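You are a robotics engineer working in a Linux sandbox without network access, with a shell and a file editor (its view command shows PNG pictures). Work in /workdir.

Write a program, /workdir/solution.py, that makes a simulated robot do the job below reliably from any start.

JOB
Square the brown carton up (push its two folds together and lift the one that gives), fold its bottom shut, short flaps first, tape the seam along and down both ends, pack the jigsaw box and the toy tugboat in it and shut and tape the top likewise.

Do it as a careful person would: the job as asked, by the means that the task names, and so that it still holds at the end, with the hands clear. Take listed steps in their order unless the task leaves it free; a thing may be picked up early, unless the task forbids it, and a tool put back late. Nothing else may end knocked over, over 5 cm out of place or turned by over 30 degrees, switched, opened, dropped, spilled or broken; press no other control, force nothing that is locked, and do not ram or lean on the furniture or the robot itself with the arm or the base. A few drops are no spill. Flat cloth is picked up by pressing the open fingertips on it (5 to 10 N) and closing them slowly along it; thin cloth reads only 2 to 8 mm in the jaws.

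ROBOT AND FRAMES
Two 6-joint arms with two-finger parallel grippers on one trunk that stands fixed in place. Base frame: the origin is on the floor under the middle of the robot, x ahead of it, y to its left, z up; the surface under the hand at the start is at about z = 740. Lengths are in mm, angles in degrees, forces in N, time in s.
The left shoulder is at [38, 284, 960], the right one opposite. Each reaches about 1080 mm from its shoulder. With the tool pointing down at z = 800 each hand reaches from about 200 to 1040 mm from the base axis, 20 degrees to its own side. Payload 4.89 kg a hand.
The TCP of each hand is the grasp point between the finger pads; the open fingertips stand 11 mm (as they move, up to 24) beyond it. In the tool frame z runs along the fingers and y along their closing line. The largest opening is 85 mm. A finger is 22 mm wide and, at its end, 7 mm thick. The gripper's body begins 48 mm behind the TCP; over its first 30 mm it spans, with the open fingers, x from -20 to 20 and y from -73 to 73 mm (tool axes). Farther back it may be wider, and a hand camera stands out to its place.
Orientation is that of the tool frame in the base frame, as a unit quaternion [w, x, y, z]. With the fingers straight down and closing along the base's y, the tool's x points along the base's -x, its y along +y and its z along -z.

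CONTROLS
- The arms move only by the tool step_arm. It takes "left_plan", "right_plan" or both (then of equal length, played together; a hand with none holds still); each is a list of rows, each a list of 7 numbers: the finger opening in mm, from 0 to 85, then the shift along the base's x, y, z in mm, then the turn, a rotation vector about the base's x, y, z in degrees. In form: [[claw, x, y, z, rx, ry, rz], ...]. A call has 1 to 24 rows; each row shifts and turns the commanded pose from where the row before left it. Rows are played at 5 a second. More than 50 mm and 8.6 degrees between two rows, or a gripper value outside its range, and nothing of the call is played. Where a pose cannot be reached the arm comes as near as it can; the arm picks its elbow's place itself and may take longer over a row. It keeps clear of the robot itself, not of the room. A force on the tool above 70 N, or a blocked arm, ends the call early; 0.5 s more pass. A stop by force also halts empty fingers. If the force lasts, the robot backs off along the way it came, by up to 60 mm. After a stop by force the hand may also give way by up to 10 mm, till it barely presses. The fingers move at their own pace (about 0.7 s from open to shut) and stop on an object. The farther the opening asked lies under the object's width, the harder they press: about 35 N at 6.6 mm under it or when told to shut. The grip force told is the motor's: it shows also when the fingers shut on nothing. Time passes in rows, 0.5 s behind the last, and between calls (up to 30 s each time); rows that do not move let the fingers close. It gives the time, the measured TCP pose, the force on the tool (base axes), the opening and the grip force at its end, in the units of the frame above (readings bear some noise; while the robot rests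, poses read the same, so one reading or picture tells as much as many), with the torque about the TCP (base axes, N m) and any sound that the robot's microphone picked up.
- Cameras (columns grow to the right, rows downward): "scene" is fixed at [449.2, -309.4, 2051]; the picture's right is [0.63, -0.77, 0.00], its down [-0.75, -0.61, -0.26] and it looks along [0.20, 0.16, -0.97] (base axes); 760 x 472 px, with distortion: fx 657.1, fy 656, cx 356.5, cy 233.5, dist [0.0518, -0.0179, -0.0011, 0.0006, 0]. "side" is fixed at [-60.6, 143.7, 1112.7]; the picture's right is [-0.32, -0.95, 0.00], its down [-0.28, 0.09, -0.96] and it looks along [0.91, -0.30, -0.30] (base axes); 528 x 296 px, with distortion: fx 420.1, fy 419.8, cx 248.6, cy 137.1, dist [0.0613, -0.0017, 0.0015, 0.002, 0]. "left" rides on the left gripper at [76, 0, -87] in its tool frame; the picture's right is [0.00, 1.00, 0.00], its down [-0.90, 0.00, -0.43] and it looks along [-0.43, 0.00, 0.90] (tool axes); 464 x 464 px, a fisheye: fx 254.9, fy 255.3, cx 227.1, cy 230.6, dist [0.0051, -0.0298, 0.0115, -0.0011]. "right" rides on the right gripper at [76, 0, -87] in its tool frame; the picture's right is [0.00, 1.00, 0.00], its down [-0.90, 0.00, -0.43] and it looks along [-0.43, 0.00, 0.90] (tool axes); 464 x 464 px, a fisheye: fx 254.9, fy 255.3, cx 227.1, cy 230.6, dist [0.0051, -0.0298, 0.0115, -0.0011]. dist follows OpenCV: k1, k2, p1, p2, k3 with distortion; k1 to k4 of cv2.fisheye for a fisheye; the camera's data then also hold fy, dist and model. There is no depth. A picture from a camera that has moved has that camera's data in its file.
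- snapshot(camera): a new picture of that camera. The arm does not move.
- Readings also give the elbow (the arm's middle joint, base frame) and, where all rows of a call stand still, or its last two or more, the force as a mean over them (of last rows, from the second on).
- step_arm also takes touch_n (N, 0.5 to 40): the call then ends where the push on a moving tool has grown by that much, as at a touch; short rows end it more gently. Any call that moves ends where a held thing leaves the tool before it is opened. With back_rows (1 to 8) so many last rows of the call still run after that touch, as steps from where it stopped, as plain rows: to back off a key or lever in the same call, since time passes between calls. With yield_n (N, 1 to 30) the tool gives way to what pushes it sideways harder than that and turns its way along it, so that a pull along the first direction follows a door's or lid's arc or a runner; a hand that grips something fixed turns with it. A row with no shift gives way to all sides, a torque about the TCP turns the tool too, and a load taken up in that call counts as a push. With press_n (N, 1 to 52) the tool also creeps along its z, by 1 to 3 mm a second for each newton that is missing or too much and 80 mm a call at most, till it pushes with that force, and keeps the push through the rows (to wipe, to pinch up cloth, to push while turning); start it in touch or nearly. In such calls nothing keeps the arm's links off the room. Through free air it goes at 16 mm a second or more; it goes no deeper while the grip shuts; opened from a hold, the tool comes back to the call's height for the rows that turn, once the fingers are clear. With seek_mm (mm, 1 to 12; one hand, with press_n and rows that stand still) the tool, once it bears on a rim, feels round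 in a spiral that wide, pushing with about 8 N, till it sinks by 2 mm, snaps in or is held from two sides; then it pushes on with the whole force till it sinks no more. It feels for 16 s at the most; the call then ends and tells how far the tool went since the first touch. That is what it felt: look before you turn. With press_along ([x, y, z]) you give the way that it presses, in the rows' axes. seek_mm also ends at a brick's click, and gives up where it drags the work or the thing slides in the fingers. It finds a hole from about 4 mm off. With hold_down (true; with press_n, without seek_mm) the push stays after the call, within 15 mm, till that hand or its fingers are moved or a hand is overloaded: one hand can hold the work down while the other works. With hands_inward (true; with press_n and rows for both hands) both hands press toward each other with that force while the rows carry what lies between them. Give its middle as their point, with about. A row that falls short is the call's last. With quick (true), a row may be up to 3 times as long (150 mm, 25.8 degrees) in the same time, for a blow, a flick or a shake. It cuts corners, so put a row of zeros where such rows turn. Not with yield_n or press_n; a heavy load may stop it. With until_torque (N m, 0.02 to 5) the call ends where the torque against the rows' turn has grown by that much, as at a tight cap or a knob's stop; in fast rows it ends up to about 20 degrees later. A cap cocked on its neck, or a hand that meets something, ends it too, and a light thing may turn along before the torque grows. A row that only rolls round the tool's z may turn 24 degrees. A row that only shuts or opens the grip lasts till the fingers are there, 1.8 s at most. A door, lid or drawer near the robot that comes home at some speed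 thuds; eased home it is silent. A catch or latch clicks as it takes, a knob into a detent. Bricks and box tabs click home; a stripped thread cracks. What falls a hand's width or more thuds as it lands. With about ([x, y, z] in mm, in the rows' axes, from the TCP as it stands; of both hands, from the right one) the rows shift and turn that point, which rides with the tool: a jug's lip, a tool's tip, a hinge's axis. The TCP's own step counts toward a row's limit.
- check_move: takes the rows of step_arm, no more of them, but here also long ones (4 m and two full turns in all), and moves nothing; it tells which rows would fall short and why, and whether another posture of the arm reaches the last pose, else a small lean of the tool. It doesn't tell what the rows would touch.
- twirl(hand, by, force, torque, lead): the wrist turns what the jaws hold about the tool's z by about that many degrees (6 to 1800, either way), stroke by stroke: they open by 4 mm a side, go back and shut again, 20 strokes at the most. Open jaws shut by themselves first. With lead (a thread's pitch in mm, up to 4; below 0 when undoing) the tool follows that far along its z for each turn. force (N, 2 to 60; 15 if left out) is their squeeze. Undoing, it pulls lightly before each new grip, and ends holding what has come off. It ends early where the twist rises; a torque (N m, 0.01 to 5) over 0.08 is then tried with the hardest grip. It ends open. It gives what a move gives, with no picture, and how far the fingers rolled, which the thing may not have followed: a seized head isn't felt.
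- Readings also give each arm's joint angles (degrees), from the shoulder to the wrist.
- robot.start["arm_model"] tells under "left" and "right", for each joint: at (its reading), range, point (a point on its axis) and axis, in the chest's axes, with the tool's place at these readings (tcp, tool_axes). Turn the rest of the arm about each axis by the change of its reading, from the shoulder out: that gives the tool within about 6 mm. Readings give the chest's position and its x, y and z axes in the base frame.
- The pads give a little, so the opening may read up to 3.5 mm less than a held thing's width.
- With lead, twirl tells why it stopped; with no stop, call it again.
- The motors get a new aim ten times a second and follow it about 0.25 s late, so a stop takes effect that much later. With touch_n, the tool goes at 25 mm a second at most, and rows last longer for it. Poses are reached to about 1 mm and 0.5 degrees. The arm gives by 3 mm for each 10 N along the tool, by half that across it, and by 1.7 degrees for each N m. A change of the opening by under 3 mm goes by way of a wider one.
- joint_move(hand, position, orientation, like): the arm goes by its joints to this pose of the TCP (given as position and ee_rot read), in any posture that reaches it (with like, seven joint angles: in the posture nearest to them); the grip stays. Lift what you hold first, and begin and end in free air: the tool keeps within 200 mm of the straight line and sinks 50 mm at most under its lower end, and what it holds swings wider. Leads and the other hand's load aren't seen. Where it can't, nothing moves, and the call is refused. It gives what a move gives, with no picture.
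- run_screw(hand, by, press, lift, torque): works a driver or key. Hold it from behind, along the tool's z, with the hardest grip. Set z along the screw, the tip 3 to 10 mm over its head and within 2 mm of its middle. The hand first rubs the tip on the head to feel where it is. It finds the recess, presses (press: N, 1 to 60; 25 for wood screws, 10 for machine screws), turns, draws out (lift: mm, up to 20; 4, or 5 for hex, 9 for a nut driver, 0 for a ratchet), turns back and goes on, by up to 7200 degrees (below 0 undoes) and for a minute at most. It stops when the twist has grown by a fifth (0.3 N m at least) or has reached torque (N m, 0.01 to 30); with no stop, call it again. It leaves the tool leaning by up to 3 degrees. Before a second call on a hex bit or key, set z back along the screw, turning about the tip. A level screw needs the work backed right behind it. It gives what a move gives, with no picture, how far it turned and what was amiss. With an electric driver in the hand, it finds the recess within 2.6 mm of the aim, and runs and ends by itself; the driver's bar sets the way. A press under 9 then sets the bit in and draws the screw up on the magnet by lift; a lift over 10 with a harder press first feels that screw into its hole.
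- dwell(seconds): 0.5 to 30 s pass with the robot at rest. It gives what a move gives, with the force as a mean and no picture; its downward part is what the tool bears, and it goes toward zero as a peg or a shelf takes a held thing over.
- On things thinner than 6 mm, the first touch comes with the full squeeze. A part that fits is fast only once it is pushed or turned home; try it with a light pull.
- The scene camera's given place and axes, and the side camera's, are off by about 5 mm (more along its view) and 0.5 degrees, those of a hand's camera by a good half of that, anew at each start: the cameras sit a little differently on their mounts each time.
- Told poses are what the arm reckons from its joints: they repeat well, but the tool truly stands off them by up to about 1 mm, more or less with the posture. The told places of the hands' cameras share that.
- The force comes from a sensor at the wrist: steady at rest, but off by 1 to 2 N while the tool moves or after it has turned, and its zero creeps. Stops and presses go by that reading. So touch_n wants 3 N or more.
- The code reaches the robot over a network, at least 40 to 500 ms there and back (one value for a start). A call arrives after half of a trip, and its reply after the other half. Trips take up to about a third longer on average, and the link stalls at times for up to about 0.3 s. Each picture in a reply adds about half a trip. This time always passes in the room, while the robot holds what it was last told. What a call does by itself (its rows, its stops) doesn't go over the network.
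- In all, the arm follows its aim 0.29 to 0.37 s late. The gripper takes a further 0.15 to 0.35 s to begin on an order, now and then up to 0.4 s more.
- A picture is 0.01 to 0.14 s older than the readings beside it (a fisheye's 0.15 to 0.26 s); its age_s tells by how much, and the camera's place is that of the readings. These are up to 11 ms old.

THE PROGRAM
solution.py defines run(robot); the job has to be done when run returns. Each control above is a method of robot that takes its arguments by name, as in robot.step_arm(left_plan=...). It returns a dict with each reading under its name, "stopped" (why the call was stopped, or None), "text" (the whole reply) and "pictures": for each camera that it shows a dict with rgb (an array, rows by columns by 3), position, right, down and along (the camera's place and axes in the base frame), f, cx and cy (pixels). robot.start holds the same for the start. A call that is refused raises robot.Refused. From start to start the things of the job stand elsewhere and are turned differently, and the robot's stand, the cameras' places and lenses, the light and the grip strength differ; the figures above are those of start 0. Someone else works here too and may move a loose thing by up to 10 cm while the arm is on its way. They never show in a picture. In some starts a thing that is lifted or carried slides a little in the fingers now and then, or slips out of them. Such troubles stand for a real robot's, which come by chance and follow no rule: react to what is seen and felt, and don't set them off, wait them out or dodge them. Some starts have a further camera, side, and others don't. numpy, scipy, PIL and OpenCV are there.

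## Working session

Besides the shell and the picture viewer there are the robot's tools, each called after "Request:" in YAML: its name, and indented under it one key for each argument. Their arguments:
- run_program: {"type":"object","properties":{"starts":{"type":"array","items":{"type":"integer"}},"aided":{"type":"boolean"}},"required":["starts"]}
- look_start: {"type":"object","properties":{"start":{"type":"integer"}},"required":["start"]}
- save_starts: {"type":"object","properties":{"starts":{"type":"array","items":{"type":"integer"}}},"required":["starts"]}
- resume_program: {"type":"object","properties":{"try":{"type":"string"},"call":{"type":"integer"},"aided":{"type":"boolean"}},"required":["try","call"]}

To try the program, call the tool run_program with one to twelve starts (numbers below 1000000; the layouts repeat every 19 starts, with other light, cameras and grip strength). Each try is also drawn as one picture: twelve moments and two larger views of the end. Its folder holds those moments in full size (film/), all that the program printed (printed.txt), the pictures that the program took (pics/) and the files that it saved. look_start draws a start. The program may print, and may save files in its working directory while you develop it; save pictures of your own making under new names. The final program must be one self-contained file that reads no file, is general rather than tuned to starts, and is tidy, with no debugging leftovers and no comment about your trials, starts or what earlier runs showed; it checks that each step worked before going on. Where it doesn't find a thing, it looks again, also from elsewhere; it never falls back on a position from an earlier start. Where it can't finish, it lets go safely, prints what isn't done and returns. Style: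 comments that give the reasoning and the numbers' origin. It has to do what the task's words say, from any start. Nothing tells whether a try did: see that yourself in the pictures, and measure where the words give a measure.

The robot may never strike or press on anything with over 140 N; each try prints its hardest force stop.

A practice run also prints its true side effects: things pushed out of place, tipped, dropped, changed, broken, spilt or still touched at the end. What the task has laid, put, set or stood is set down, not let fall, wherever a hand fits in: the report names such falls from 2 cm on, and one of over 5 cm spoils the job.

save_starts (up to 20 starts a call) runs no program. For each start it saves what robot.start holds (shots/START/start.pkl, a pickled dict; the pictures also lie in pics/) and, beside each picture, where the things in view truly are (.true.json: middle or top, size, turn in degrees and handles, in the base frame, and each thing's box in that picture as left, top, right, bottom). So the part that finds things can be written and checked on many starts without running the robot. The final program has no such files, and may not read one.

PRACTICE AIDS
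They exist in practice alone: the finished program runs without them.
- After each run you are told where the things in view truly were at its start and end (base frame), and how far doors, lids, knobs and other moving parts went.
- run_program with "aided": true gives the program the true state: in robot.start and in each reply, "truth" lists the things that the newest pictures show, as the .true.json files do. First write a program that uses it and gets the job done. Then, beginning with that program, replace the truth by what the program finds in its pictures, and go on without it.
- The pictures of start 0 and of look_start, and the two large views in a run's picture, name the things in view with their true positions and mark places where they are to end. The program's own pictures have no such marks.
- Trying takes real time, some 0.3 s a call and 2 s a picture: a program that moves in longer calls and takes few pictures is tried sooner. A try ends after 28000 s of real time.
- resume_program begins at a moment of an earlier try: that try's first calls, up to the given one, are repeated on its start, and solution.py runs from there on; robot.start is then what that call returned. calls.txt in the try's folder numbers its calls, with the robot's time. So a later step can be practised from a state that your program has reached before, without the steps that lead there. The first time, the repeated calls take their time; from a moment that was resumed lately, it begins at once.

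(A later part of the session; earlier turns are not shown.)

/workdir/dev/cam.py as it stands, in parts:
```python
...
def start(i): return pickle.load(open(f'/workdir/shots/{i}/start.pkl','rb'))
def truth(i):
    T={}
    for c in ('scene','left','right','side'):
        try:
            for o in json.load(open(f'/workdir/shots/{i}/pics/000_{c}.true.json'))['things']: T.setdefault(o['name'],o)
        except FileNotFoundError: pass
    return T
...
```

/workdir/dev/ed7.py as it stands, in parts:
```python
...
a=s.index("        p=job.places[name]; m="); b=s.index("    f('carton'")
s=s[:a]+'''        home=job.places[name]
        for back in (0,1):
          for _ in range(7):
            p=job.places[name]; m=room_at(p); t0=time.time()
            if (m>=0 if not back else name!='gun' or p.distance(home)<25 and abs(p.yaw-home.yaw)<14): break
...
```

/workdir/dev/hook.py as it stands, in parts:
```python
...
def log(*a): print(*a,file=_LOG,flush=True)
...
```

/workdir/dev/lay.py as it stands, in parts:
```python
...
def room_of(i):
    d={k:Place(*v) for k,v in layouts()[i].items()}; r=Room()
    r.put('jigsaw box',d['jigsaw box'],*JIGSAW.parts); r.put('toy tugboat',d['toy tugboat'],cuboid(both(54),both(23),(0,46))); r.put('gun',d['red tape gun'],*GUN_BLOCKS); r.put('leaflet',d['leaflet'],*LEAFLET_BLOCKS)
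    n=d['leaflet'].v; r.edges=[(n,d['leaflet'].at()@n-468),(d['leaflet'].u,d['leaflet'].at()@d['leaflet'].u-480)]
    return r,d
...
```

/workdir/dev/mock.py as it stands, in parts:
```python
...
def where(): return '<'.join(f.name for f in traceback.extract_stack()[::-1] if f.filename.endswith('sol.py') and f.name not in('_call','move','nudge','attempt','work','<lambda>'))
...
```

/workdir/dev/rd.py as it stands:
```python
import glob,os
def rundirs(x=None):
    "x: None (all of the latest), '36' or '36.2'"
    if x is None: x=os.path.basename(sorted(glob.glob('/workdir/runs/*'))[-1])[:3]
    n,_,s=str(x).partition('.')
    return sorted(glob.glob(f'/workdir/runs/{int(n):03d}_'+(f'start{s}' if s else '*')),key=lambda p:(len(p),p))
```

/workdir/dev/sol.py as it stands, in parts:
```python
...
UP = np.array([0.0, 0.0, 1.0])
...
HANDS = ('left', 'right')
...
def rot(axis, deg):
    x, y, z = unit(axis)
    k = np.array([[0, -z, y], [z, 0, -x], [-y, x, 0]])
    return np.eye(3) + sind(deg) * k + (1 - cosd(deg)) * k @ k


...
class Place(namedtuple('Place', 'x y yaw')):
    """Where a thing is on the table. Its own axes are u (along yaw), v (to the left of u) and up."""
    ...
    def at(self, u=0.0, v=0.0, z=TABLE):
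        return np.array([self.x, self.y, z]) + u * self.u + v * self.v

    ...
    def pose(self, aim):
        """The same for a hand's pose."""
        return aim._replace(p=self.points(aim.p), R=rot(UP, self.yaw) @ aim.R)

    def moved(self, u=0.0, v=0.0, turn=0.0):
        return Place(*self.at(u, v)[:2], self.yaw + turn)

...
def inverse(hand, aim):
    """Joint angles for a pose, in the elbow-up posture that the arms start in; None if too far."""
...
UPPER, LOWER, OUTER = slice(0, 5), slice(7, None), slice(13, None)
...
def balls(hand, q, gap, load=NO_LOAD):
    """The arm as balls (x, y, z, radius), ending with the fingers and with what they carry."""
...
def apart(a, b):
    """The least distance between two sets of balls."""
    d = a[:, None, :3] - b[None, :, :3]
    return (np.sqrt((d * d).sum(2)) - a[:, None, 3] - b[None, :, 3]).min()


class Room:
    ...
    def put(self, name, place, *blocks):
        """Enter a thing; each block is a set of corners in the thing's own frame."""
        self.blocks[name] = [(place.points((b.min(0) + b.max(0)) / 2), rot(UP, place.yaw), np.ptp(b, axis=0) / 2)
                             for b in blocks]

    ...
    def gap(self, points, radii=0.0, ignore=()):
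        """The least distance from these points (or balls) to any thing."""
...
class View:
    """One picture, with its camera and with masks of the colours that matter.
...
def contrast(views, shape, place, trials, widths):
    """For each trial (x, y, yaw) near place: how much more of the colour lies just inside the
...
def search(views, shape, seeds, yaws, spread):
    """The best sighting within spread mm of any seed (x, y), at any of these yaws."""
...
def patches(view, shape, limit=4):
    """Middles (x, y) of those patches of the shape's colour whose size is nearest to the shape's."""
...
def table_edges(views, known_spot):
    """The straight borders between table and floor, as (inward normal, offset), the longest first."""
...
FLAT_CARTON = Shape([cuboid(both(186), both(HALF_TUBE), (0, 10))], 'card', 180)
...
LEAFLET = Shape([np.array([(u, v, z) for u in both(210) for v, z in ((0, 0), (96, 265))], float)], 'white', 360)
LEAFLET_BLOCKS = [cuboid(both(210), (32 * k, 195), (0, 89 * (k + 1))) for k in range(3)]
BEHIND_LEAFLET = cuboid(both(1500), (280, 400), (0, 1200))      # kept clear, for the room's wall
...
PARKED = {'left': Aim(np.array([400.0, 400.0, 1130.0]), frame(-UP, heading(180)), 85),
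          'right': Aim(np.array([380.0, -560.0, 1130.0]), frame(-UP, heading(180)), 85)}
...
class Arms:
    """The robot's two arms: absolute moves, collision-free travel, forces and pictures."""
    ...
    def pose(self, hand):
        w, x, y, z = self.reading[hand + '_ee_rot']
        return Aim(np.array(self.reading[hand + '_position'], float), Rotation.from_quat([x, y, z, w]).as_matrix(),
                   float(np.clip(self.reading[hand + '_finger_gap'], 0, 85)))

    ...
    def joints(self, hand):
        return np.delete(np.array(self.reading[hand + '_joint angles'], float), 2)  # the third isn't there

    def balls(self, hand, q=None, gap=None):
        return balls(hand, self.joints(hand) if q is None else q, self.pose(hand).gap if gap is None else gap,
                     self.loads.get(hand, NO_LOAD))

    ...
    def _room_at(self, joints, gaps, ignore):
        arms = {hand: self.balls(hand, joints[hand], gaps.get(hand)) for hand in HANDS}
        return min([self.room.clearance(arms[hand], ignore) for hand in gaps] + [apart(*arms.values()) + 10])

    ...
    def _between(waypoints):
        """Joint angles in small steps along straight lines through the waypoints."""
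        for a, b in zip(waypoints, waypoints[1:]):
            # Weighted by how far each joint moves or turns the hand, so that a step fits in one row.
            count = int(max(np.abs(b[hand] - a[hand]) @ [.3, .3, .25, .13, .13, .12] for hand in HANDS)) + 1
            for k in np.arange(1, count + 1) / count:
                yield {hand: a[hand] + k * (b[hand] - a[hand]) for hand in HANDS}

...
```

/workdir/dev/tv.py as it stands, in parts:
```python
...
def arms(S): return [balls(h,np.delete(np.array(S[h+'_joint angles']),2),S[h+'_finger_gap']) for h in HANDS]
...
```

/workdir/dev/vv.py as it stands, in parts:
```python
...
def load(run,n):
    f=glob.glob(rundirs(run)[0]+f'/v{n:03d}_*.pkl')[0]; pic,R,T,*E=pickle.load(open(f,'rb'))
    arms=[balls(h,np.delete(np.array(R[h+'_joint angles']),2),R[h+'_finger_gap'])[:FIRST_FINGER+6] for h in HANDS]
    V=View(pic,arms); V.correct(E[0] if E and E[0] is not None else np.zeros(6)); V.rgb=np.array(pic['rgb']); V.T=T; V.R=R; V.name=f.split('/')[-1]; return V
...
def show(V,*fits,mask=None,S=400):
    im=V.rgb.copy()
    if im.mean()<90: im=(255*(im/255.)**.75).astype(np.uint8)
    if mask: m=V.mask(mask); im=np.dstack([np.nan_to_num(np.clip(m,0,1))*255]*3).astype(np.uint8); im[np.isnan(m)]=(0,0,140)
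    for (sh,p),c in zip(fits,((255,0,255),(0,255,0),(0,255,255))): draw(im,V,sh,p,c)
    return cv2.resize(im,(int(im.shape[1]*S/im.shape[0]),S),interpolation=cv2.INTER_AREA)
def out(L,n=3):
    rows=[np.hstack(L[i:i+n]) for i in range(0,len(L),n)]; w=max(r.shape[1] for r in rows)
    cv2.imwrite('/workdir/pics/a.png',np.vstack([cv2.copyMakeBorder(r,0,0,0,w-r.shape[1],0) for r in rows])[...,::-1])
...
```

```bash
cd /workdir; cat src/p2_vision.py; cat dev/vv.py; ls runs | tail -14; ls runs/042_start19 | tr '\n' ' '
```

```text
# ---------------------------------------------------------------- seeing

def ramp(value, low, high):
    return np.clip((value - low) / (high - low), 0, 1)


class View:
    """One picture, with its camera and with masks of the colours that matter.

    Colours are told by the logarithms of red over green and of green over blue, less those of the
    grey table. That takes out shadows, exposure and each camera's colour cast. In these terms the
    card is (0.12, 0.26) and the wooden floor (0.28, 0.12); tape, toys and gun are far stronger.
    """

    def __init__(self, picture, arms=()):
        self.eye = np.array(picture['position'], float)
        self.axes = np.array([picture[k] for k in ('right', 'down', 'along')], float)
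        self.focal = np.array([picture['f'], picture.get('fy', picture['f'])])
        self.centre = np.array([picture['cx'], picture['cy']])
        self.fisheye = picture.get('model') == 'fisheye'
        self.dist = np.array(picture.get('dist', [0.0] * 5), float)
        rgb = cv2.GaussianBlur(np.asarray(picture['rgb'], np.float32), (0, 0), 0.7) + 3
        self.light = np.log(rgb.mean(2))
        chroma = np.log(rgb[..., :2] / rgb[..., 1:])
        self.red, self.yellow = np.moveaxis(chroma - self._grey(chroma[rgb.min(2) > 60]), 2, 0)
        # Nothing is known where it is black (fingers, the fisheye's rim) or behind an arm.
        hidden = (rgb.max(2) < 34).astype(np.uint8)
        for ball in (ball for arm in arms for ball in arm):
            away = norm(ball[:3] - self.eye)
            if away > 1.5 * ball[3] and (ball[:3] - self.eye) @ self.axes[2] > 0.3 * away:
                middle = tuple(int(c) for c in np.clip(self.project(ball[:3]), -5000, 5000))
                cv2.circle(hidden, middle, int(self.focal[0] * np.arcsin(ball[3] / away) * 1.25), 1, -1)
        self.known = cv2.dilate(hidden, np.ones((3, 3), np.uint8)) == 0
        self.masks = {}

    def correct(self, error):
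        """Move the camera by a shift (mm) and a turn (degrees) along its own axes."""
        self.eye = self.eye + error[:3] @ self.axes
        self.axes = Rotation.from_rotvec(error[3:], degrees=True).as_matrix().T @ self.axes

    @staticmethod
    def _grey(chroma):
        """The commonest of the nearly neutral colours."""
        pale = chroma[::5][((chroma[::5] > -0.1) & (chroma[::5] < 0.27)).all(1)]
        if len(pale) < 100:
            return np.float32([0.09, 0.09])
        grey = np.median(pale, 0)
        for _ in range(6):
            near = np.linalg.norm(pale - grey, axis=1) < 0.07
            if near.any():
                grey = pale[near].mean(0)
        return grey

    def mask(self, colour):
        """1 where the picture has this colour, 0 where not, NaN where it can't tell."""
        if colour not in self.masks:
            r, y = self.red, self.yellow
            if colour == 'card':        # with tape on it or not; the sum is 0 for both table and floor
                m = ramp(y - 0.45 * r, 0.04, 0.16) * ramp(r, -0.12, -0.04)
            elif colour == 'tape':
                m = ramp(y, 0.45, 0.65) * ramp(r, 0.2, 0.3)
            elif colour == 'red':
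                m = ramp(r - 0.5 * y, 0.45, 0.75)
            elif colour == 'green':
                m = self._filled(ramp(-r, 0.12, 0.4) * ramp(y, 0.0, 0.15))
            elif colour == 'blue':
                m = self._filled(ramp(-y, 0.12, 0.35) * ramp(-r, 0.05, 0.2))
            elif colour == 'floor':
                m = ramp(r - 0.46 * y, 0.07, 0.17) * ramp(-r, -0.7, -0.5) * ramp(-y, -0.35, -0.25)
            else:                       # white: paper is about 1.4 times as bright as the table
                m = 2.5 * self.light * np.ones_like(r) - 3 * np.abs(y) - 3 * np.abs(r)
            self.masks[colour] = np.where(self.known, m, np.nan).astype(np.float32)
        return self.masks[colour]

    def _filled(self, m):
        """Print, glare and the boat's cabin are holes in a toy's colour: fill each patch's hull."""
        solid = cv2.morphologyEx(((m > 0.5) & self.known).astype(np.uint8), cv2.MORPH_CLOSE, np.ones((5, 5), np.uint8))
        for contour in cv2.findContours(solid, cv2.RETR_EXTERNAL, cv2.CHAIN_APPROX_SIMPLE)[0]:
            cv2.fillConvexPoly(solid, cv2.convexHull(contour), 1)
        return np.maximum(m, cv2.erode(solid, np.ones((3, 3), np.uint8)))

    def project(self, points):
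        d = (points - self.eye) @ self.axes.T
        flat, depth, k = d[..., :2], d[..., 2:], self.dist
        if self.fisheye:
            r = np.linalg.norm(flat, axis=-1, keepdims=True) + 1e-9
            t = np.minimum(np.arctan2(r, depth), 1.45)
            s = t * t
            flat = flat / r * t * (1 + s * (k[0] + s * (k[1] + s * (k[2] + s * k[3]))))
        else:
            flat = np.clip(flat / np.maximum(depth, 1e-3), -1.2, 1.2)
            s = (flat * flat).sum(-1, keepdims=True)
            skew = np.array([k[3], k[2]])
            flat = flat * (1 + s * (k[0] + s * (k[1] + s * k[4])) + 2 * (flat @ skew)[..., None]) + s * skew
        return flat * self.focal + self.centre

    def sample(self, colour, points):
        """The colour's mask at the places where these points (a 2-D array of them) show."""
        pixels = self.project(points).astype(np.float32)
        return cv2.remap(self.mask(colour), pixels, None, cv2.INTER_LINEAR, borderValue=np.nan)


# The table top within the arms' reach, as a grid with cells of GRID mm.
GRID = 5.0
GRID_POINTS = np.stack(np.meshgrid(np.arange(150, 1400, GRID), np.arange(-900, 800, GRID), [TABLE],
                                   indexing='ij'), -1)[:, :, 0]

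# A thing's looks: convex parts (corners as u, v, height) of one colour, and its period in yaw.
Shape = namedtuple('Shape', 'parts colour period')
Sighting = namedtuple('Sighting', 'place match seen')


def outline(shape, place, eye):
    """Points along the shape's outline as seen from eye, and the way out at each, in its own frame."""
    eye = (eye - place.at()) @ rot(UP, place.yaw)
    spacing = np.ptp(np.vstack(shape.parts), axis=0).max() / 26
    points, normals, cones = [], [], []
    for part in shape.parts:
        sight = part.mean(0) - eye
        d = (part - eye) @ frame(sight, np.array([0.83, 0.55, 0.09]))
        flat = (d[:, :2] / np.maximum(d[:, 2:], 1) * norm(sight)).astype(np.float32)
        ring = cv2.convexHull(flat, returnPoints=False)[:, 0]
        first, second = part[ring], part[np.roll(ring, -1)]
        sides = np.cross(second - first, first - eye)
        sides *= -np.sign(sides @ sight)[:, None] / (np.linalg.norm(sides, axis=1, keepdims=True) + 1e-9)
        cones.append(sides)
        for a, b, side in zip(first, second, sides):
            count = int(round(norm(cross(b - a, unit(a + b - 2 * eye))) / spacing))
            points += [a + (k + 0.5) / count * (b - a) for k in range(count)]
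            normals += [side] * count
    points, normals = np.array(points), np.array(normals)

    def covered(mm):
        return np.any([((points + mm * normals - eye) @ sides.T < 0).all(1) for sides in cones], axis=0)
    # Keep only the points that have the thing on one side and nothing of it on the other.
    keep = covered(-2) & covered(-6) & ~covered(1) & ~covered(6)
    return points[keep], normals[keep]


def contrast(views, shape, place, trials, widths):
    """For each trial (x, y, yaw) near place: how much more of the colour lies just inside the
    outline than just outside, and what share of the outline can be seen at all."""
    score, seen = np.zeros(len(trials)), np.zeros(len(trials))
    c, s = cosd(trials[:, 2:]), sind(trials[:, 2:])
    for view in views:
        points, normals = outline(shape, place, view.eye)
        for width in widths:
            local = np.vstack([points - width * normals, points + width * normals])
            world = np.stack([trials[:, :1] + c * local[:, 0] - s * local[:, 1],
                              trials[:, 1:2] + s * local[:, 0] + c * local[:, 1],
                              TABLE + local[:, 2] + 0 * c], -1)
            inner, outer = np.split(view.sample(shape.colour, world), 2, axis=1)
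            step = np.clip(inner - outer, -1, 1)
            score += np.nan_to_num(step).mean(1)
            seen += np.isfinite(step).mean(1)
    return score / (len(views) * len(widths)), seen / (len(views) * len(widths))


def judge(views, shape, place):
    """How well the outline fits at place, to within the few mm that shapes and cameras are known."""
    score, seen = contrast(views, shape, place, np.array([place]), (3.0, 5.0, 7.0))
    return Sighting(place, score[0] / max(seen[0], 0.4), seen[0])


def refine(views, shape, place, width=12.0):
    """Fit the outline ever more finely, starting about width mm off."""
    arm = np.linalg.norm(np.vstack(shape.parts)[:, :2], axis=1).max() * 0.7
    moves = np.array(list(product((0, -1, 1, -2, 2), repeat=3)), float) * [1, 1, np.degrees(1 / arm)]
    pixel = min(norm(view.eye - place.at()) / view.focal[0] for view in views)
    for size in width * 0.6 ** np.arange(7):
        trials = np.array(place) + moves * size / 2
        reach = max(size, 2.5 * pixel, 3.0)
        place = Place(*trials[contrast(views, shape, place, trials, (reach / 3, reach * 2 / 3, reach))[0].argmax()])
    return judge(views, shape, place)


def search(views, shape, seeds, yaws, spread):
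    """The best sighting within spread mm of any seed (x, y), at any of these yaws."""
    step = min(14.0, np.ptp(np.vstack(shape.parts), axis=0).max() / 10)
    shifts = np.array(list(product(np.arange(-spread, spread + 1, step), repeat=2)))
    found = []
    for seed, yaw in product(seeds, yaws):
        trials = np.column_stack([seed + shifts, np.full(len(shifts), yaw)])
        score = contrast(views, shape, Place(*seed, yaw), trials, (step,))[0]
        found.append((score.max(), Place(*trials[score.argmax()])))
    fits = [refine(views, shape, place, step) for _, place in sorted(found, reverse=True)[:5]]
    return max(fits, key=lambda fit: fit.match * min(fit.seen, 0.8), default=None)


def calibrate(views, shape, place):
    """Find how the hands' cameras sit on their mounts, from {hand: [views]} of one thing.

    A camera's error turns with the hand while the thing stays put, so views with the hand rolled
    opposite ways tell the two apart. Returns the thing's place and {hand: error for View.correct}.
    """
    # Unknowns: the thing's shift and turn, then each camera's. Their likely sizes keep the fit sane.
    likely = np.array([30, 30, 5] + [3, 3, 3, 0.3, 0.3, 0.3] * len(views))
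    total = np.zeros(len(likely))
    for reach in (16, 10, 6, 5):
        rows, offsets = [np.diag(1 / likely)], [-total / likely]
        for k, view in ((k, view) for k, hand in enumerate(views) for view in views[hand]):
            points, normals = outline(shape, place, view.eye)
            points, normals = place.points(points), normals @ rot(UP, place.yaw).T
            across = view.sample(shape.colour, points + np.linspace(-reach, reach, 21)[:, None, None] * normals)
            clean = np.isfinite(across).all(0) & (across[:3].min(0) > 0.7) & (across[-3:].max(0) < 0.3)
            # How the outline moves outward in the picture with each unknown.
            row = np.zeros((len(points), len(likely)))
            row[:, :2] = normals[:, :2]
            row[:, 2] = np.radians(np.cross(points - place.at(), normals)[:, 2])
            row[:, 3 + 6 * k:6 + 6 * k] = -normals @ view.axes.T
            row[:, 6 + 6 * k:9 + 6 * k] = -np.radians(np.cross(points - view.eye, normals) @ view.axes.T)
            offset = (across.mean(0) - 0.5) * 2.1 * reach
            weight = 0.5 / (1 + (offset[clean] / (reach / 3)) ** 2) ** 0.5
            rows.append(row[clean] * weight[:, None])
            offsets.append(offset[clean] * weight)
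        step = np.linalg.lstsq(np.vstack(rows), np.concatenate(offsets), rcond=None)[0]
        total += step
        place = Place(*(place + step[:3]))
        for k, hand in enumerate(views):
            for view in views[hand]:
                view.correct(step[3 + 6 * k:9 + 6 * k])
    return place, dict(zip(views, total[3:].reshape(-1, 6)))


def patches(view, shape, limit=4):
    """Middles (x, y) of those patches of the shape's colour whose size is nearest to the shape's."""
    part = np.vstack(shape.parts) if shape.colour == 'card' else shape.parts[0]
    grid = GRID_POINTS + UP * part[:, 2].max() * 0.8
    solid = (np.nan_to_num(view.sample(shape.colour, grid)) > 0.5).astype(np.uint8)
    _, _, stats, middles = cv2.connectedComponentsWithStats(solid)
    size = np.log(stats[1:, cv2.CC_STAT_AREA] * GRID ** 2 / cv2.contourArea(cv2.convexHull(np.float32(part[:, :2]))))
    return [GRID_POINTS[0, 0, :2] + GRID * middles[1 + i][::-1]
            for i in np.argsort(np.abs(size))[:limit] if -1.6 < size[i] < 1.6]


def table_edges(views, known_spot):
    """The straight borders between table and floor, as (inward normal, offset), the longest first."""
    # Glare hides the floor in places, but where any view has it there is no table.
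    floor = np.fmax.reduce([view.sample('floor', GRID_POINTS) for view in views])
    # Colours blend into the floor's along the rim of anything red: drop such thin lines.
    broad = cv2.morphologyEx(np.nan_to_num(floor), cv2.MORPH_OPEN, np.ones((4, 4), np.uint8))
    slope = np.stack(np.gradient(cv2.GaussianBlur(broad + 0 * floor, (5, 5), 1.0)), -1)
    steep = np.nan_to_num(np.linalg.norm(slope, axis=-1)) > 0.1
    points, slope = GRID_POINTS[steep], slope[steep]
    bare = known_spot - GRID_POINTS[broad > 0.5]
    lines = []
    for angle in range(360):
        inward = heading(angle)
        drop, depth = -slope @ inward[:2], (known_spot - points) @ inward
        facing = (drop > cosd(25) * np.linalg.norm(slope, axis=1)) & (depth > 60)
        # Summed over a strip, the drop of the floor's mask is the length of the border within it.
        lengths = np.bincount((depth[facing] / GRID).astype(int), drop[facing] * GRID, 160)[:160]
        lengths = np.convolve(lengths, np.ones(4), 'same')
        # Glare on the floor has borders too; the table ends no farther out than where floor first shows.
        ahead = (np.abs(bare @ heading(angle + 90)) < 120) & (bare @ inward > 0)
        area = np.cumsum(np.bincount((bare[ahead] @ inward / GRID).astype(int), minlength=160)[:160]) * GRID ** 2
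        lengths[area > 240 * 30] = 0
        lines.append((lengths.max(), angle, known_spot @ inward - lengths.argmax() * GRID))
    longest = max(lines)[1]
    sides = [max(line for line in lines if abs(wrap(line[1] - longest - turn)) <= 2) for turn in (0, 90, -90)]
    return [(heading(angle), offset) for length, angle, offset in sides if length > 100]


# ---------------------------------------------------------------- the things

# The carton, measured between the middles of its 3.5 mm board. It lies flat as two layers; the
# lower one has the front wall at its left. u runs from the left fold to the right one.
HALF_LONG, HALF_WIDE, BOARD = 112.0, 77.0, 3.5
HALF_WALL, FLAP = 56.5, 75.0
HALF_TUBE = HALF_WALL + FLAP
LONG_HINGES, SHORT_HINGES = 220.0, 150.0    # between the walls' hinge lines, inside the board
FLAP_INSET = 4.0            # a flap is this much narrower than its wall, on either side
SHORT_HINGE_DROP = 4.0      # the short flaps hinge lower, so that the long ones shut over them
LONG_FLAP_HALF = LONG_HINGES / 2 - FLAP_INSET
FLAT_CARTON = Shape([cuboid(both(186), both(HALF_TUBE), (0, 10))], 'card', 180)


def panels(opening, upper=(0, 0), lower=(0, 0)):
    """Walls and flaps of the carton, standing, about its middle.

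    upper and lower are the angles of the (long, short) flaps at either end: 0 is open, 90 shut.
    """
    parts = []
    long_wall, short_wall = heading(0) * LONG_HINGES / 2, heading(opening) * SHORT_HINGES / 2
    for kind, (wall, offset) in enumerate(((long_wall, short_wall), (short_wall, long_wall))):
        along, hinge = unit(wall), HALF_WALL - kind * SHORT_HINGE_DROP
        for middle in (offset, -offset):
            out = unit(middle - along * (middle @ along))
            parts.append(middle + cuboid(both(norm(wall)), (0, BOARD), both(hinge)) @ [along, out, UP])
            for end, angle in ((UP, upper[kind]), (-UP, lower[kind])):
                axes = [along, out * cosd(angle) + end * sind(angle), end * cosd(angle) - out * sind(angle)]
                parts.append(middle + end * hinge + cuboid(both(norm(wall) - FLAP_INSET), (0, BOARD), (0, FLAP)) @ axes)
    return parts


def lying_tube(opening):
    """The opened carton, lying on its front wall."""
    middle = UP * (SHORT_HINGES / 2 * sind(opening) + BOARD)
    return Shape([part[:, [0, 2, 1]] + middle for part in panels(opening)], 'card', 360)


def standing_box(hinge, long=90, short=90, opening=90):
    """The squared carton; its upper long flaps hinge at z = hinge, and the flaps there are at these angles."""
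    lower = (90, 90) if hinge - TABLE < HALF_TUBE else (0, 0)
    return Shape([part + UP * (hinge - TABLE - HALF_WALL) for part in panels(opening, (long, short), lower)],
                 'card', 180)


JIGSAW = Shape([cuboid(both(65), both(27.5), (0, 40))], 'green', 180)
# The hull from the stern to the bow, at deck height and where it stands on the table.
HULL = np.array([(u, side * v) for u, v in ((-53, 15), (-25, 20), (8, 22.5), (32, 15), (53, 1)) for side in (-1, 1)])
TUGBOAT = Shape([np.vstack([np.column_stack([HULL, np.full(len(HULL), 22.0)]),
                            np.column_stack([HULL * [0.85, 0.8], np.zeros(len(HULL))])])], 'blue', 360)

# The gun lies on its side, u toward its nose. Red are the hub of its roll and its handle.
GUN_MIDDLE = 29.0                               # height of its middle plane
GUN_HUB = np.array([36.5, 7.0, 0.0])            # from here on: about that plane
GUN_ROLLER = np.array([141.5, -50.5, 0.0])
GUN = Shape([np.array([GUN_HUB + 34 * heading(a) + UP * 2 * GUN_MIDDLE for a in range(0, 360, 20)]),
             cuboid((-153, -28), (-28, -6), (GUN_MIDDLE - 14, GUN_MIDDLE + 14))], 'red', 360)
GUN_BLOCKS = (cuboid((-20, 95), (-50, 63), (0, 58)), cuboid((95, 155), (-64, -10), (0, 58)),
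              cuboid((-154, -20), (-30, -4), (0, 46)))

# The leaflet is a board that leans back from its foot (its place) over a plate.
LEAFLET = Shape([np.array([(u, v, z) for u in both(210) for v, z in ((0, 0), (96, 265))], float)], 'white', 360)
LEAFLET_BLOCKS = [cuboid(both(210), (32 * k, 195), (0, 89 * (k + 1))) for k in range(3)]
BEHIND_LEAFLET = cuboid(both(1500), (280, 400), (0, 1200))      # kept clear, for the room's wall
"helpers to replay saved views"
from sol import *
from rd import *
import pickle,cam,time,glob
def load(run,n):
    f=glob.glob(rundirs(run)[0]+f'/v{n:03d}_*.pkl')[0]; pic,R,T,*E=pickle.load(open(f,'rb'))
    arms=[balls(h,np.delete(np.array(R[h+'_joint angles']),2),R[h+'_finger_gap'])[:FIRST_FINGER+6] for h in HANDS]
    V=View(pic,arms); V.correct(E[0] if E and E[0] is not None else np.zeros(6)); V.rgb=np.array(pic['rgb']); V.T=T; V.R=R; V.name=f.split('/')[-1]; return V
def draw(im,view,shape,place,col=(255,0,255),k=1):
    P,_=outline(shape,place,view.eye)
    for x,y in view.project(place.points(P)): cv2.circle(im,(int(x*8*k),int(y*8*k)),10,col,-1,shift=3)
def show(V,*fits,mask=None,S=400):
    im=V.rgb.copy()
    if im.mean()<90: im=(255*(im/255.)**.75).astype(np.uint8)
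    if mask: m=V.mask(mask); im=np.dstack([np.nan_to_num(np.clip(m,0,1))*255]*3).astype(np.uint8); im[np.isnan(m)]=(0,0,140)
    for (sh,p),c in zip(fits,((255,0,255),(0,255,0),(0,255,255))): draw(im,V,sh,p,c)
    return cv2.resize(im,(int(im.shape[1]*S/im.shape[0]),S),interpolation=cv2.INTER_AREA)
def out(L,n=3):
    rows=[np.hstack(L[i:i+n]) for i in range(0,len(L),n)]; w=max(r.shape[1] for r in rows)
    cv2.imwrite('/workdir/pics/a.png',np.vstack([cv2.copyMakeBorder(r,0,0,0,w-r.shape[1],0) for r in rows])[...,::-1])
def tp(T,name='brown carton'): o=T[name]; return Place(*o['centre'][:2],o['yaw'])
041_start6
041_start9
042_start19
042_start2
042_start20
042_start23
042_start24
042_start26
042_start27
042_start29
042_start32
042_start35
042_start36
042_start6
calls.txt ck0.pkl ck1.pkl ck99.pkl film film.png log.txt pics printed.txt solution.py v004_scene.pkl v008_left.pkl v011_left.pkl v018_right.pkl v021_right.pkl v023_right.pkl v030_right.pkl v032_right.pkl v039_right.pkl v041_right.pkl v048_right.pkl v050_right.pkl v057_right.pkl v059_right.pkl v066_right.pkl v068_right.pkl v075_right.pkl v077_right.pkl v084_right.pkl v094_right.pkl v098_left.pkl v099_right.pkl v101_left.pkl v102_right.pkl v114_left.pkl v115_right.pkl v117_left.pkl v118_right.pkl v126_scene.pkl 
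```

```bash
cd /workdir/dev; cat > t4.py <<'E'
from vv import *
L=[]
for n in (98,99,101,102):
    V=load('42.19',n); L.append(show(V,(FLAT_CARTON,Place(754,-149,-40))))
for n in (98,99,101,102):
    V=load('42.19',n); L.append(show(V,(FLAT_CARTON,Place(754,-149,-40)),mask='card'))
out(L,4)
E
timeout 100 python3 t4.py
```

```text
(no output)
```

View /workdir/pics/a.png

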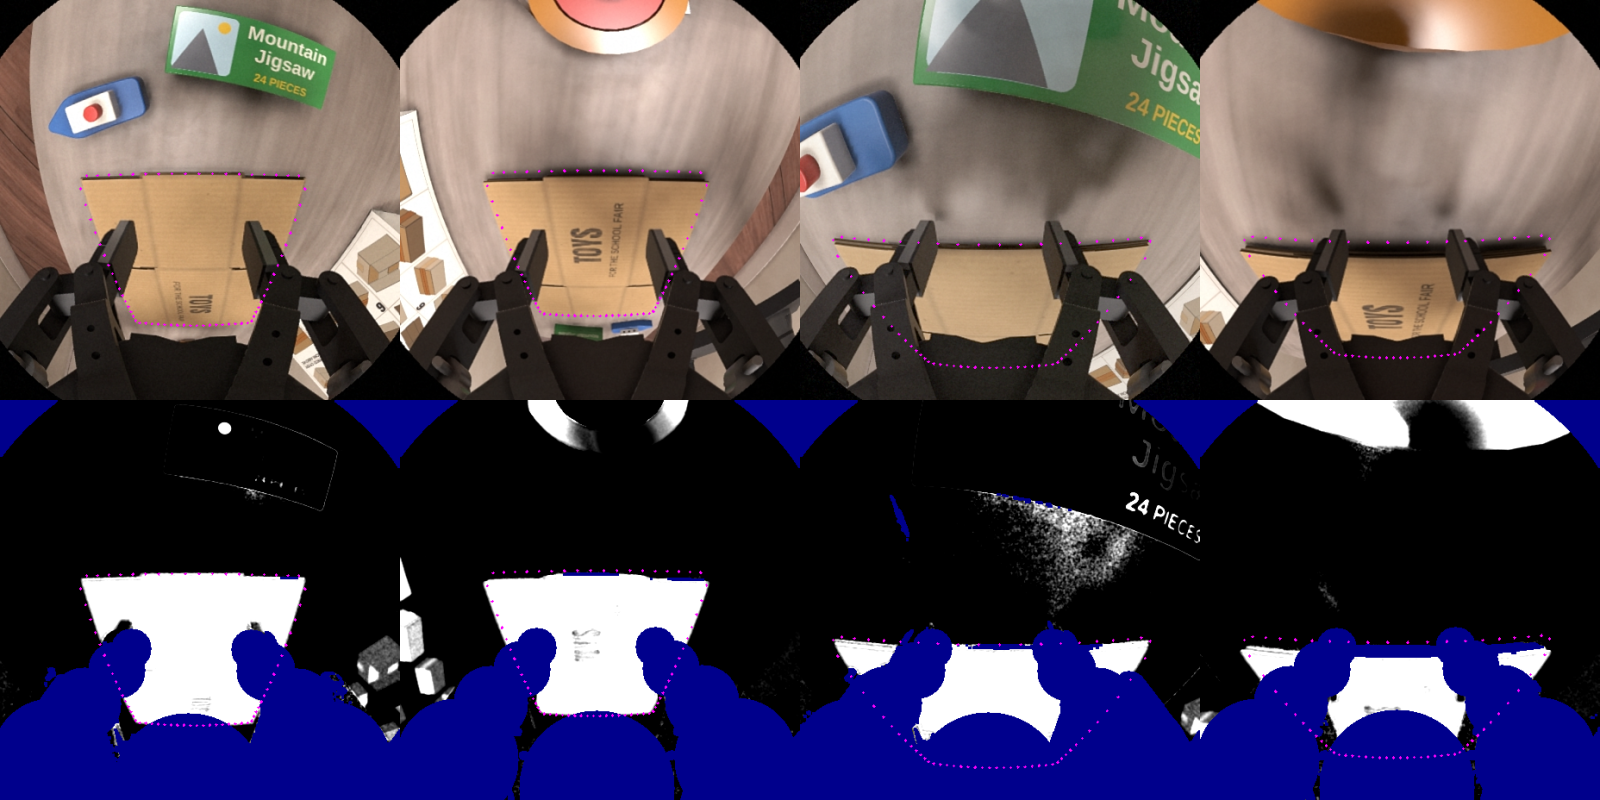

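```bash
cd /workdir/dev; cat > t4.py <<'E'
from vv import *
import re
for s in (19,2,20,23,24,6,26,27,29,32,36):
    t=open(rundirs(f'42.{s}')[0]+'/log.txt').read()
    m=re.search(r'check#(\d+) carton False m\S+ s\S+ \[(\S+)\] err',t); n=int(m[1]); P=Place(*map(float,m[2].split(',')))
    Vs=[load(f'42.{s}',k) for k in (n-1,n)]
    r=[]
    for d in ((0,0,0),(8,0,0),(20,0,0),(0,25,0),(0,50,0),(0,0,6),(0,0,15)):
        Q=P.moved(*d); a,b=contrast(Vs,FLAT_CARTON,Q,np.array([Q]),(10.,14.)); r.append('%.2f/%.2f'%(a[0]/b[0],b[0]))
    print(s,*r)
E
timeout 100 python3 t4.py; grep -n "" /workdir/runs/042_start24/calls.txt | head -20 | cut -c1-150
```

```text
19 0.93/0.24 0.66/0.22 0.24/0.23 0.67/0.23 0.51/0.25 0.70/0.23 0.21/0.20
2 1.00/0.19 0.92/0.14 0.36/0.20 0.64/0.21 0.48/0.21 0.79/0.21 0.14/0.18
20 0.98/0.20 0.77/0.18 0.23/0.22 0.67/0.22 0.48/0.24 0.77/0.19 0.25/0.18
23 0.98/0.17 0.70/0.18 0.31/0.22 0.65/0.21 0.44/0.23 0.65/0.21 0.13/0.18
24 0.98/0.19 0.73/0.17 0.32/0.21 0.66/0.22 0.45/0.24 0.68/0.20 0.22/0.18
6 0.97/0.17 0.72/0.18 0.32/0.22 0.66/0.22 0.44/0.23 0.69/0.19 0.15/0.17
26 0.97/0.17 0.73/0.18 0.29/0.20 0.65/0.22 0.44/0.22 0.77/0.16 0.21/0.15
27 0.99/0.24 0.74/0.25 0.30/0.20 0.71/0.26 0.51/0.24 0.73/0.23 0.21/0.18
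29 0.95/0.20 0.75/0.19 0.39/0.21 0.58/0.25 0.46/0.23 0.57/0.23 0.18/0.20
32 0.88/0.19 0.64/0.17 0.26/0.23 0.61/0.20 0.39/0.22 0.56/0.19 0.24/0.16
36 0.93/0.17 0.64/0.19 0.16/0.21 0.60/0.20 0.41/0.21 0.77/0.18 0.18/0.18
1:1 1.7 s step_arm
2:2 7.3 s step_arm
3:3 12.7 s step_arm
4:4 12.8 s snapshot
5:5 19.5 s step_arm
6:6 25.1 s step_arm
7:7 26.1 s step_arm
8:8 26.2 s snapshot
9:9 31.8 s step_arm
10:10 34.2 s step_arm
11:11 34.3 s snapshot
12:12 35.5 s dwell
13:13 36.5 s step_arm
14:14 38.4 s step_arm
15:15 39.5 s dwell
16:16 40.5 s step_arm
17:17 42.1 s step_arm
18:18 43.1 s step_arm
19:19 48.7 s step_arm
20:20 54.3 s step_arm
```

```bash
cd /workdir/dev; cat > t5.py <<'E'
from vv import *
from lay import room_of
V=load('42.24',11); R=V.R
class Rb: start=R
r,d=room_of(5); r.put('leaflet',d['leaflet'],*LEAFLET_BLOCKS,BEHIND_LEAFLET); r.put('carton',d['brown carton'],*FLAT_CARTON.parts)
A=Arms(Rb,r); q={h:A.joints(h) for h in HANDS}; print(q, A.pose('left').p)
e={**q,'left':inverse('left',PARKED['left'])}; print(e)
print(A._room_at(q,{'left':85},()),A._room_at(e,{'left':85},()))
for j in A._between([q,e]):
    a=balls('left',j['left'],85); lo=a[LOWER]
    print(np.round(j['left']),'%.0f %.0f %.0f %.0f'%((lo[:,2]-lo[:,3]).min()-740,r.gap(lo[:,:3],lo[:,3]),apart(a[OUTER],a[UPPER]),(np.hypot(lo[:,0],lo[:,1])-lo[:,3]).min()-45))
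E
timeout 100 python3 t5.py
```

```text
{'left': array([ 36.1,  27.5,  99.3, 142.2, 102.9, -92.1]), 'right': array([-46.1, -23.3, 110.2,  86.9,  90. , -46.1])} [554.1 -38.8 901.8]
{'left': array([-19.80210278, -24.7621025 , 110.94783848,  86.18573604,
        90.        , -19.80210282]), 'right': array([-46.1, -23.3, 110.2,  86.9,  90. , -46.1])}
127.50276095260097 255.65954629195983
[ 35.  27. 100. 141. 103. -91.] 144 134 285 285
[ 34.  26. 100. 140. 102. -89.] 150 140 285 289
[ 33.  25. 100. 139. 102. -88.] 157 147 284 292
[ 32.  24. 100. 138. 102. -87.] 163 153 284 296
[ 31.  23. 100. 137. 102. -85.] 169 159 284 299
[ 30.  22. 101. 136. 101. -84.] 176 166 284 302
[ 29.  21. 101. 135. 101. -83.] 182 172 283 305
[ 28.  20. 101. 134. 101. -81.] 188 178 283 308
[ 27.  19. 101. 133. 101. -80.] 194 184 283 310
[ 26.  18. 101. 132. 100. -78.] 200 190 282 313
[ 24.  17. 102. 131. 100. -77.] 206 193 282 315
[ 23.  16. 102. 130. 100. -76.] 212 194 282 318
[ 22.  15. 102. 128. 100. -74.] 218 195 281 320
[ 21.  14. 102. 127.  99. -73.] 223 197 281 322
[ 20.  13. 103. 126.  99. -72.] 229 199 281 324
[ 19.  12. 103. 125.  99. -70.] 235 202 280 325
[ 18.  11. 103. 124.  99. -69.] 240 206 280 327
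[ 17.  10. 103. 123.  99. -68.] 246 209 280 328
[ 16.   9. 103. 122.  98. -66.] 251 205 279 330
[ 15.   8. 104. 121.  98. -65.] 256 201 279 331
[ 14.   7. 104. 120.  98. -63.] 262 197 279 332
[ 13.   6. 104. 119.  98. -62.] 267 192 278 333
[ 12.   5. 104. 118.  97. -61.] 272 188 278 333
[ 11.   4. 105. 117.  97. -59.] 277 185 278 334
[ 10.   3. 105. 116.  97. -58.] 282 183 277 334
[  9.   2. 105. 115.  97. -57.] 286 182 277 335
[  8.   1. 105. 114.  96. -55.] 291 183 277 335
[  7.  -0. 105. 113.  96. -54.] 296 184 276 335
[  6.  -1. 106. 112.  96. -53.] 300 187 276 335
[  4.  -2. 106. 110.  96. -51.] 305 191 276 335
[  3.  -3. 106. 109.  95. -50.] 309 196 275 334
[  2.  -4. 106. 108.  95. -48.] 313 201 275 334
[  1.  -5. 107. 107.  95. -47.] 317 208 275 333
[  0.  -6. 107. 106.  95. -46.] 321 215 274 332
[ -1.  -7. 107. 105.  94. -44.] 325 222 274 331
[ -2.  -8. 107. 104.  94. -43.] 329 230 274 330
[ -3.  -9. 107. 103.  94. -42.] 333 239 273 329
[ -4. -10. 108. 102.  94. -40.] 336 247 273 327
[ -5. -11. 108. 101.  93. -39.] 340 257 273 326
[ -6. -12. 108. 100.  93. -38.] 343 266 272 324
[ -7. -13. 108.  99.  93. -36.] 347 275 272 322
[ -8. -14. 109.  98.  93. -35.] 350 285 272 320
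[ -9. -15. 109.  97.  92. -33.] 353 294 271 318
[-10. -16. 109.  96.  92. -32.] 356 304 271 316
[-11. -17. 109.  95.  92. -31.] 359 314 271 314
[-12. -18. 109.  94.  92. -29.] 362 324 270 311
[-13. -19. 110.  93.  91. -28.] 364 334 269 308
[-15. -20. 110.  91.  91. -27.] 367 341 269 306
[-16. -21. 110.  90.  91. -25.] 369 344 268 303
[-17. -22. 110.  89.  91. -24.] 372 347 267 300
[-18. -23. 111.  88.  90. -23.] 374 350 265 297
[-19. -24. 111.  87.  90. -21.] 376 353 260 293
[-20. -25. 111.  86.  90. -20.] 378 356 256 290
```

```bash
cd /workdir/dev; cat > t5.py <<'E'
from vv import *
L=[]
for n in (4,22):
    try: V=load('42.24',n)
    except Exception: print(glob.glob(rundirs('42.24')[0]+'/*scene.pkl')); continue
    C=search([V],FLAT_CARTON,patches(V,FLAT_CARTON),np.arange(0,180,12),70).place
    E=table_edges([V],C.at()); print(C,[(round(np.degrees(np.arctan2(n[1],n[0]))),round(o)) for n,o in E])
    fits = [search([V], LEAFLET, [(C.at() + 290 * normal)[:2]], [np.degrees(np.arctan2(-normal[0], normal[1]))], 200) for normal in (rot(UP, turn) @ E[0][0] for turn in (0, 90, -90))]
    for f in fits: print(np.round(f.place),round(f.match,2),round(f.seen,2))
    L+=[show(V,*[(LEAFLET,f.place) for f in fits],S=472),show(V,mask='floor',S=472)]
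out(L,2)
E
timeout 100 python3 t5.py
```

```text
Place(x=np.float64(621.2438391699093), y=np.float64(-22.85259563164719), yaw=np.float64(116.79652624058335)) [(42, 266), (-48, -2)]
[778. -31. -50.] 0.33 1.0
[435. 204.  42.] 0.46 0.91
[ 767. -154. -142.] 0.31 0.98
Place(x=np.float64(621.3603417033394), y=np.float64(-22.960681153507707), yaw=np.float64(116.79652624058335)) [(42, 266), (-48, -2)]
[865. 140. -48.] 0.55 0.98
[434. 204.  42.] 0.45 0.9
[ 767. -155. -141.] 0.31 0.99
```

View /workdir/pics/a.png

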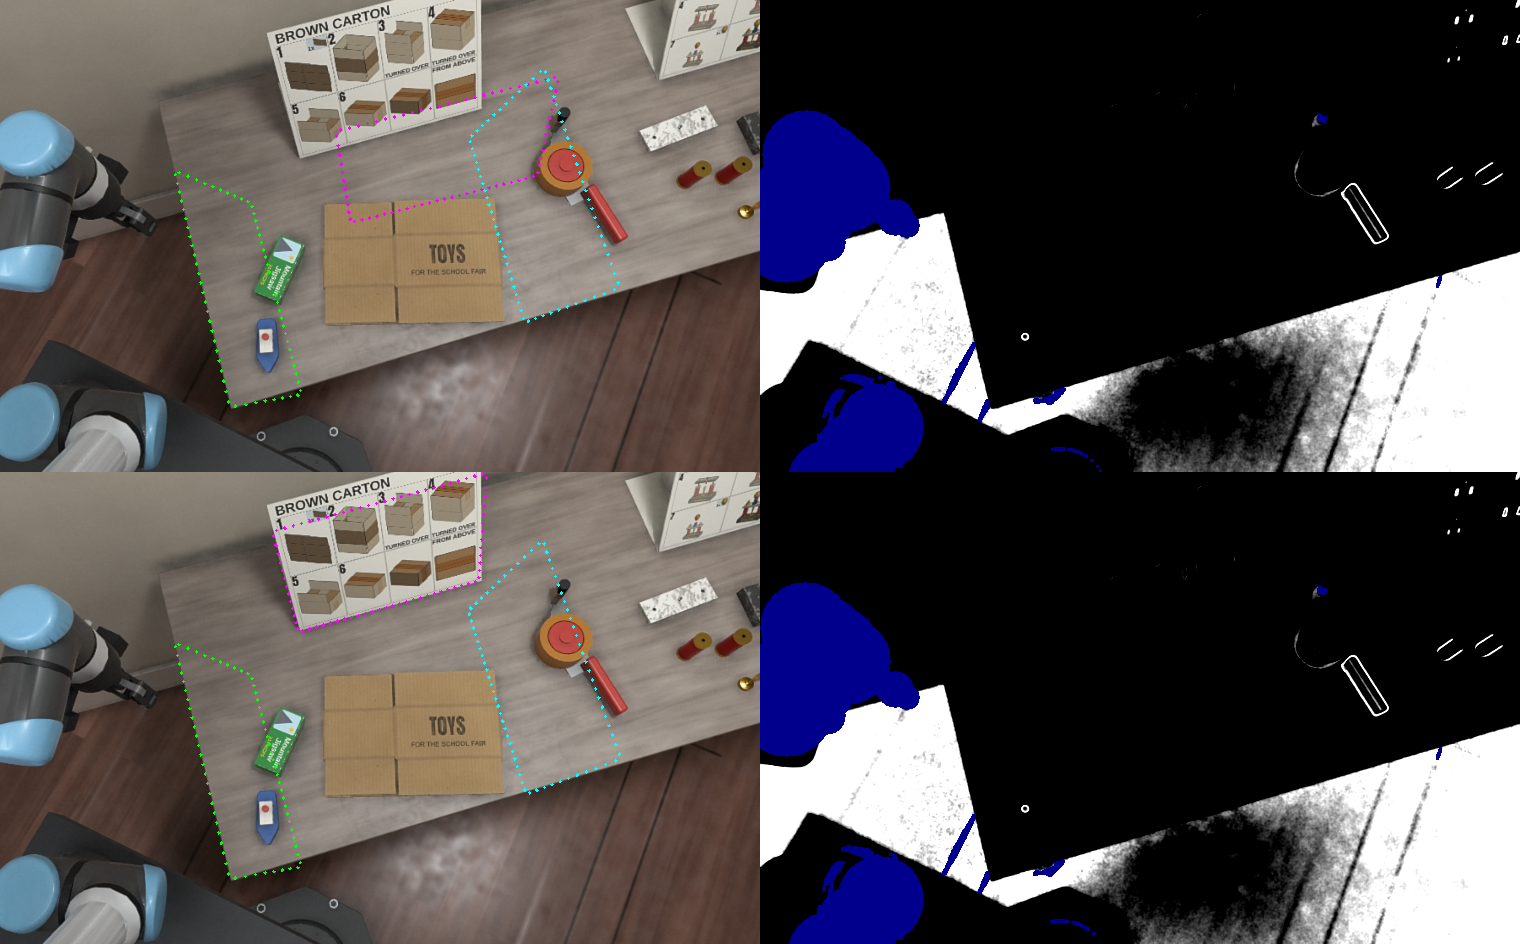

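```bash
cd /workdir/dev; ls ../shots | tr '\n' ' '; cat cam.py | head -40; python3 - <<'E'
import cam,json
for i in range(19):
    T=cam.truth(i)
    o=T.get('leaflet') if isinstance(T,dict) else None
    print(i,o and {k:o[k] for k in o if k in('centre','size','yaw','top')})
E
```

```text
0 1 10 11 12 13 14 15 16 17 18 2 3 4 5 6 7 8 9 import numpy as np, cv2, json, pickle
def project(p, P):
    P=np.asarray(P,float); d=P-np.asarray(p['position'])
    x=d@np.asarray(p['right']); y=d@np.asarray(p['down']); z=d@np.asarray(p['along'])
    k=p.get('dist',[0]*5)
    if p.get('model')=='fisheye':
        r=np.hypot(x,y)+1e-9; th=np.arctan2(r,z)
        td=th*(1+k[0]*th**2+k[1]*th**4+k[2]*th**6+k[3]*th**8)
        a=x/r*td; b=y/r*td
    else:
        z=np.maximum(z,1e-3)
        a0=x/z;b0=y/z;r2=a0*a0+b0*b0
        g=1+k[0]*r2+k[1]*r2*r2+k[4]*r2**3
        a=a0*g+2*k[2]*a0*b0+k[3]*(r2+2*a0*a0); b=b0*g+k[2]*(r2+2*b0*b0)+2*k[3]*a0*b0
    return np.stack([p['f']*a+p['cx'],p.get('fy',p['f'])*b+p['cy']],-1)
def ray(p,uv):
    uv=np.asarray(uv,float).reshape(-1,1,2)
    K=np.array([[p['f'],0,p['cx']],[0,p.get('fy',p['f']),p['cy']],[0,0,1]])
    if p.get('model')=='fisheye': n=cv2.fisheye.undistortPoints(uv,K,np.array(p['dist'],float))
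    else: n=cv2.undistortPoints(uv,K,np.array(p['dist'],float))
    n=n.reshape(-1,2)
    d=n[:,:1]*np.asarray(p['right'])+n[:,1:]*np.asarray(p['down'])+np.asarray(p['along'])
    return d/np.linalg.norm(d,axis=1,keepdims=True)
def onplane(p,uv,z):
    d=ray(p,uv); o=np.asarray(p['position']); return o+d*((z-o[2])/d[:,2])[:,None]
def warp(p,origin,eu,ev,nu,nv):
    u,v=np.meshgrid(np.arange(nu),np.arange(nv))
    P=np.asarray(origin,float)+u[...,None]*np.asarray(eu,float)+v[...,None]*np.asarray(ev,float)
    m=project(p,P).astype(np.float32)
    return cv2.remap(p['rgb'],m[...,0],m[...,1],cv2.INTER_CUBIC)
def top(p,z=740,x0=1300,y0=700,s=3,nx=1300,ny=1500):
    return warp(p,[x0,y0,z],[0,-s,0],[-s,0,0],int(ny/s),int(nx/s))
def load(png):
    p=json.load(open(png[:-4]+'.json')); p['rgb']=cv2.imread(png)[...,::-1].copy(); return p
def save(n,im): cv2.imwrite(n,np.ascontiguousarray(im[...,::-1]))
def start(i): return pickle.load(open(f'/workdir/shots/{i}/start.pkl','rb'))
def truth(i):
    T={}
    for c in ('scene','left','right','side'):
        try:
0 None
1 None
2 None
3 {'centre': [1036.0, 53.0, 873.0], 'size': [420.0, 193.0, 265.0], 'yaw': -48.0}
4 None
5 {'centre': [937.0, 202.0, 873.0], 'size': [420.0, 193.0, 265.0], 'yaw': -48.0}
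6 {'centre': [936.0, 153.0, 873.0], 'size': [420.0, 193.0, 265.0], 'yaw': -48.0}
7 {'centre': [986.0, 103.0, 873.0], 'size': [420.0, 193.0, 265.0], 'yaw': -48.0}
8 None
9 None
10 None
11 None
12 None
13 None
14 None
15 {'centre': [986.0, 153.0, 873.0], 'size': [420.0, 193.0, 265.0], 'yaw': -48.0}
16 {'centre': [766.0, 416.0, 873.0], 'size': [420.0, 193.0, 265.0], 'yaw': -3.0}
17 None
18 None
```

```bash
cd /workdir/dev; cat > t6.py <<'E'
from vv import *
import os,re
def views():
    for f in sorted(glob.glob('/workdir/runs/*/v00[3-6]_scene.pkl'))+['/workdir/runs/042_start24/v022_scene.pkl']:
        d=f.split('/')[-2]; 
        try: V=load(d[1:3]+'.'+d.split('start')[1],int(f.split('/v')[-1][:3]))
        except Exception as e: continue
        yield d,V
    import tv
    for i in range(19):
        S=cam.start(i); V=View(S['pictures']['scene'],tv.arms(S)); V.rgb=np.array(S['pictures']['scene']['rgb']); yield f's{i}',V
def white(V):
    m=2.5*V.light-3*np.abs(V.yellow)-3*np.abs(V.red)
    grey=V.known&(np.abs(V.yellow)+np.abs(V.red)<0.06)
    base=np.median(m[grey])
    m=cv2.morphologyEx(np.where(V.known,m-base,0).astype(np.float32),cv2.MORPH_CLOSE,np.ones((31,31),np.uint8))
    return np.where(V.known,np.clip(m,-0.2,1.5),np.nan).astype(np.float32)
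if __name__=='__main__':
  L=[]
  for d,V in views():
    if not(d.startswith('042') or d[0]=='s'): continue
    V.masks['white']=white(V)
    L+=[show(V,mask='white',S=190)]
  out(L,6)
E
timeout 100 python3 t6.py
```

```text
(no output)
```

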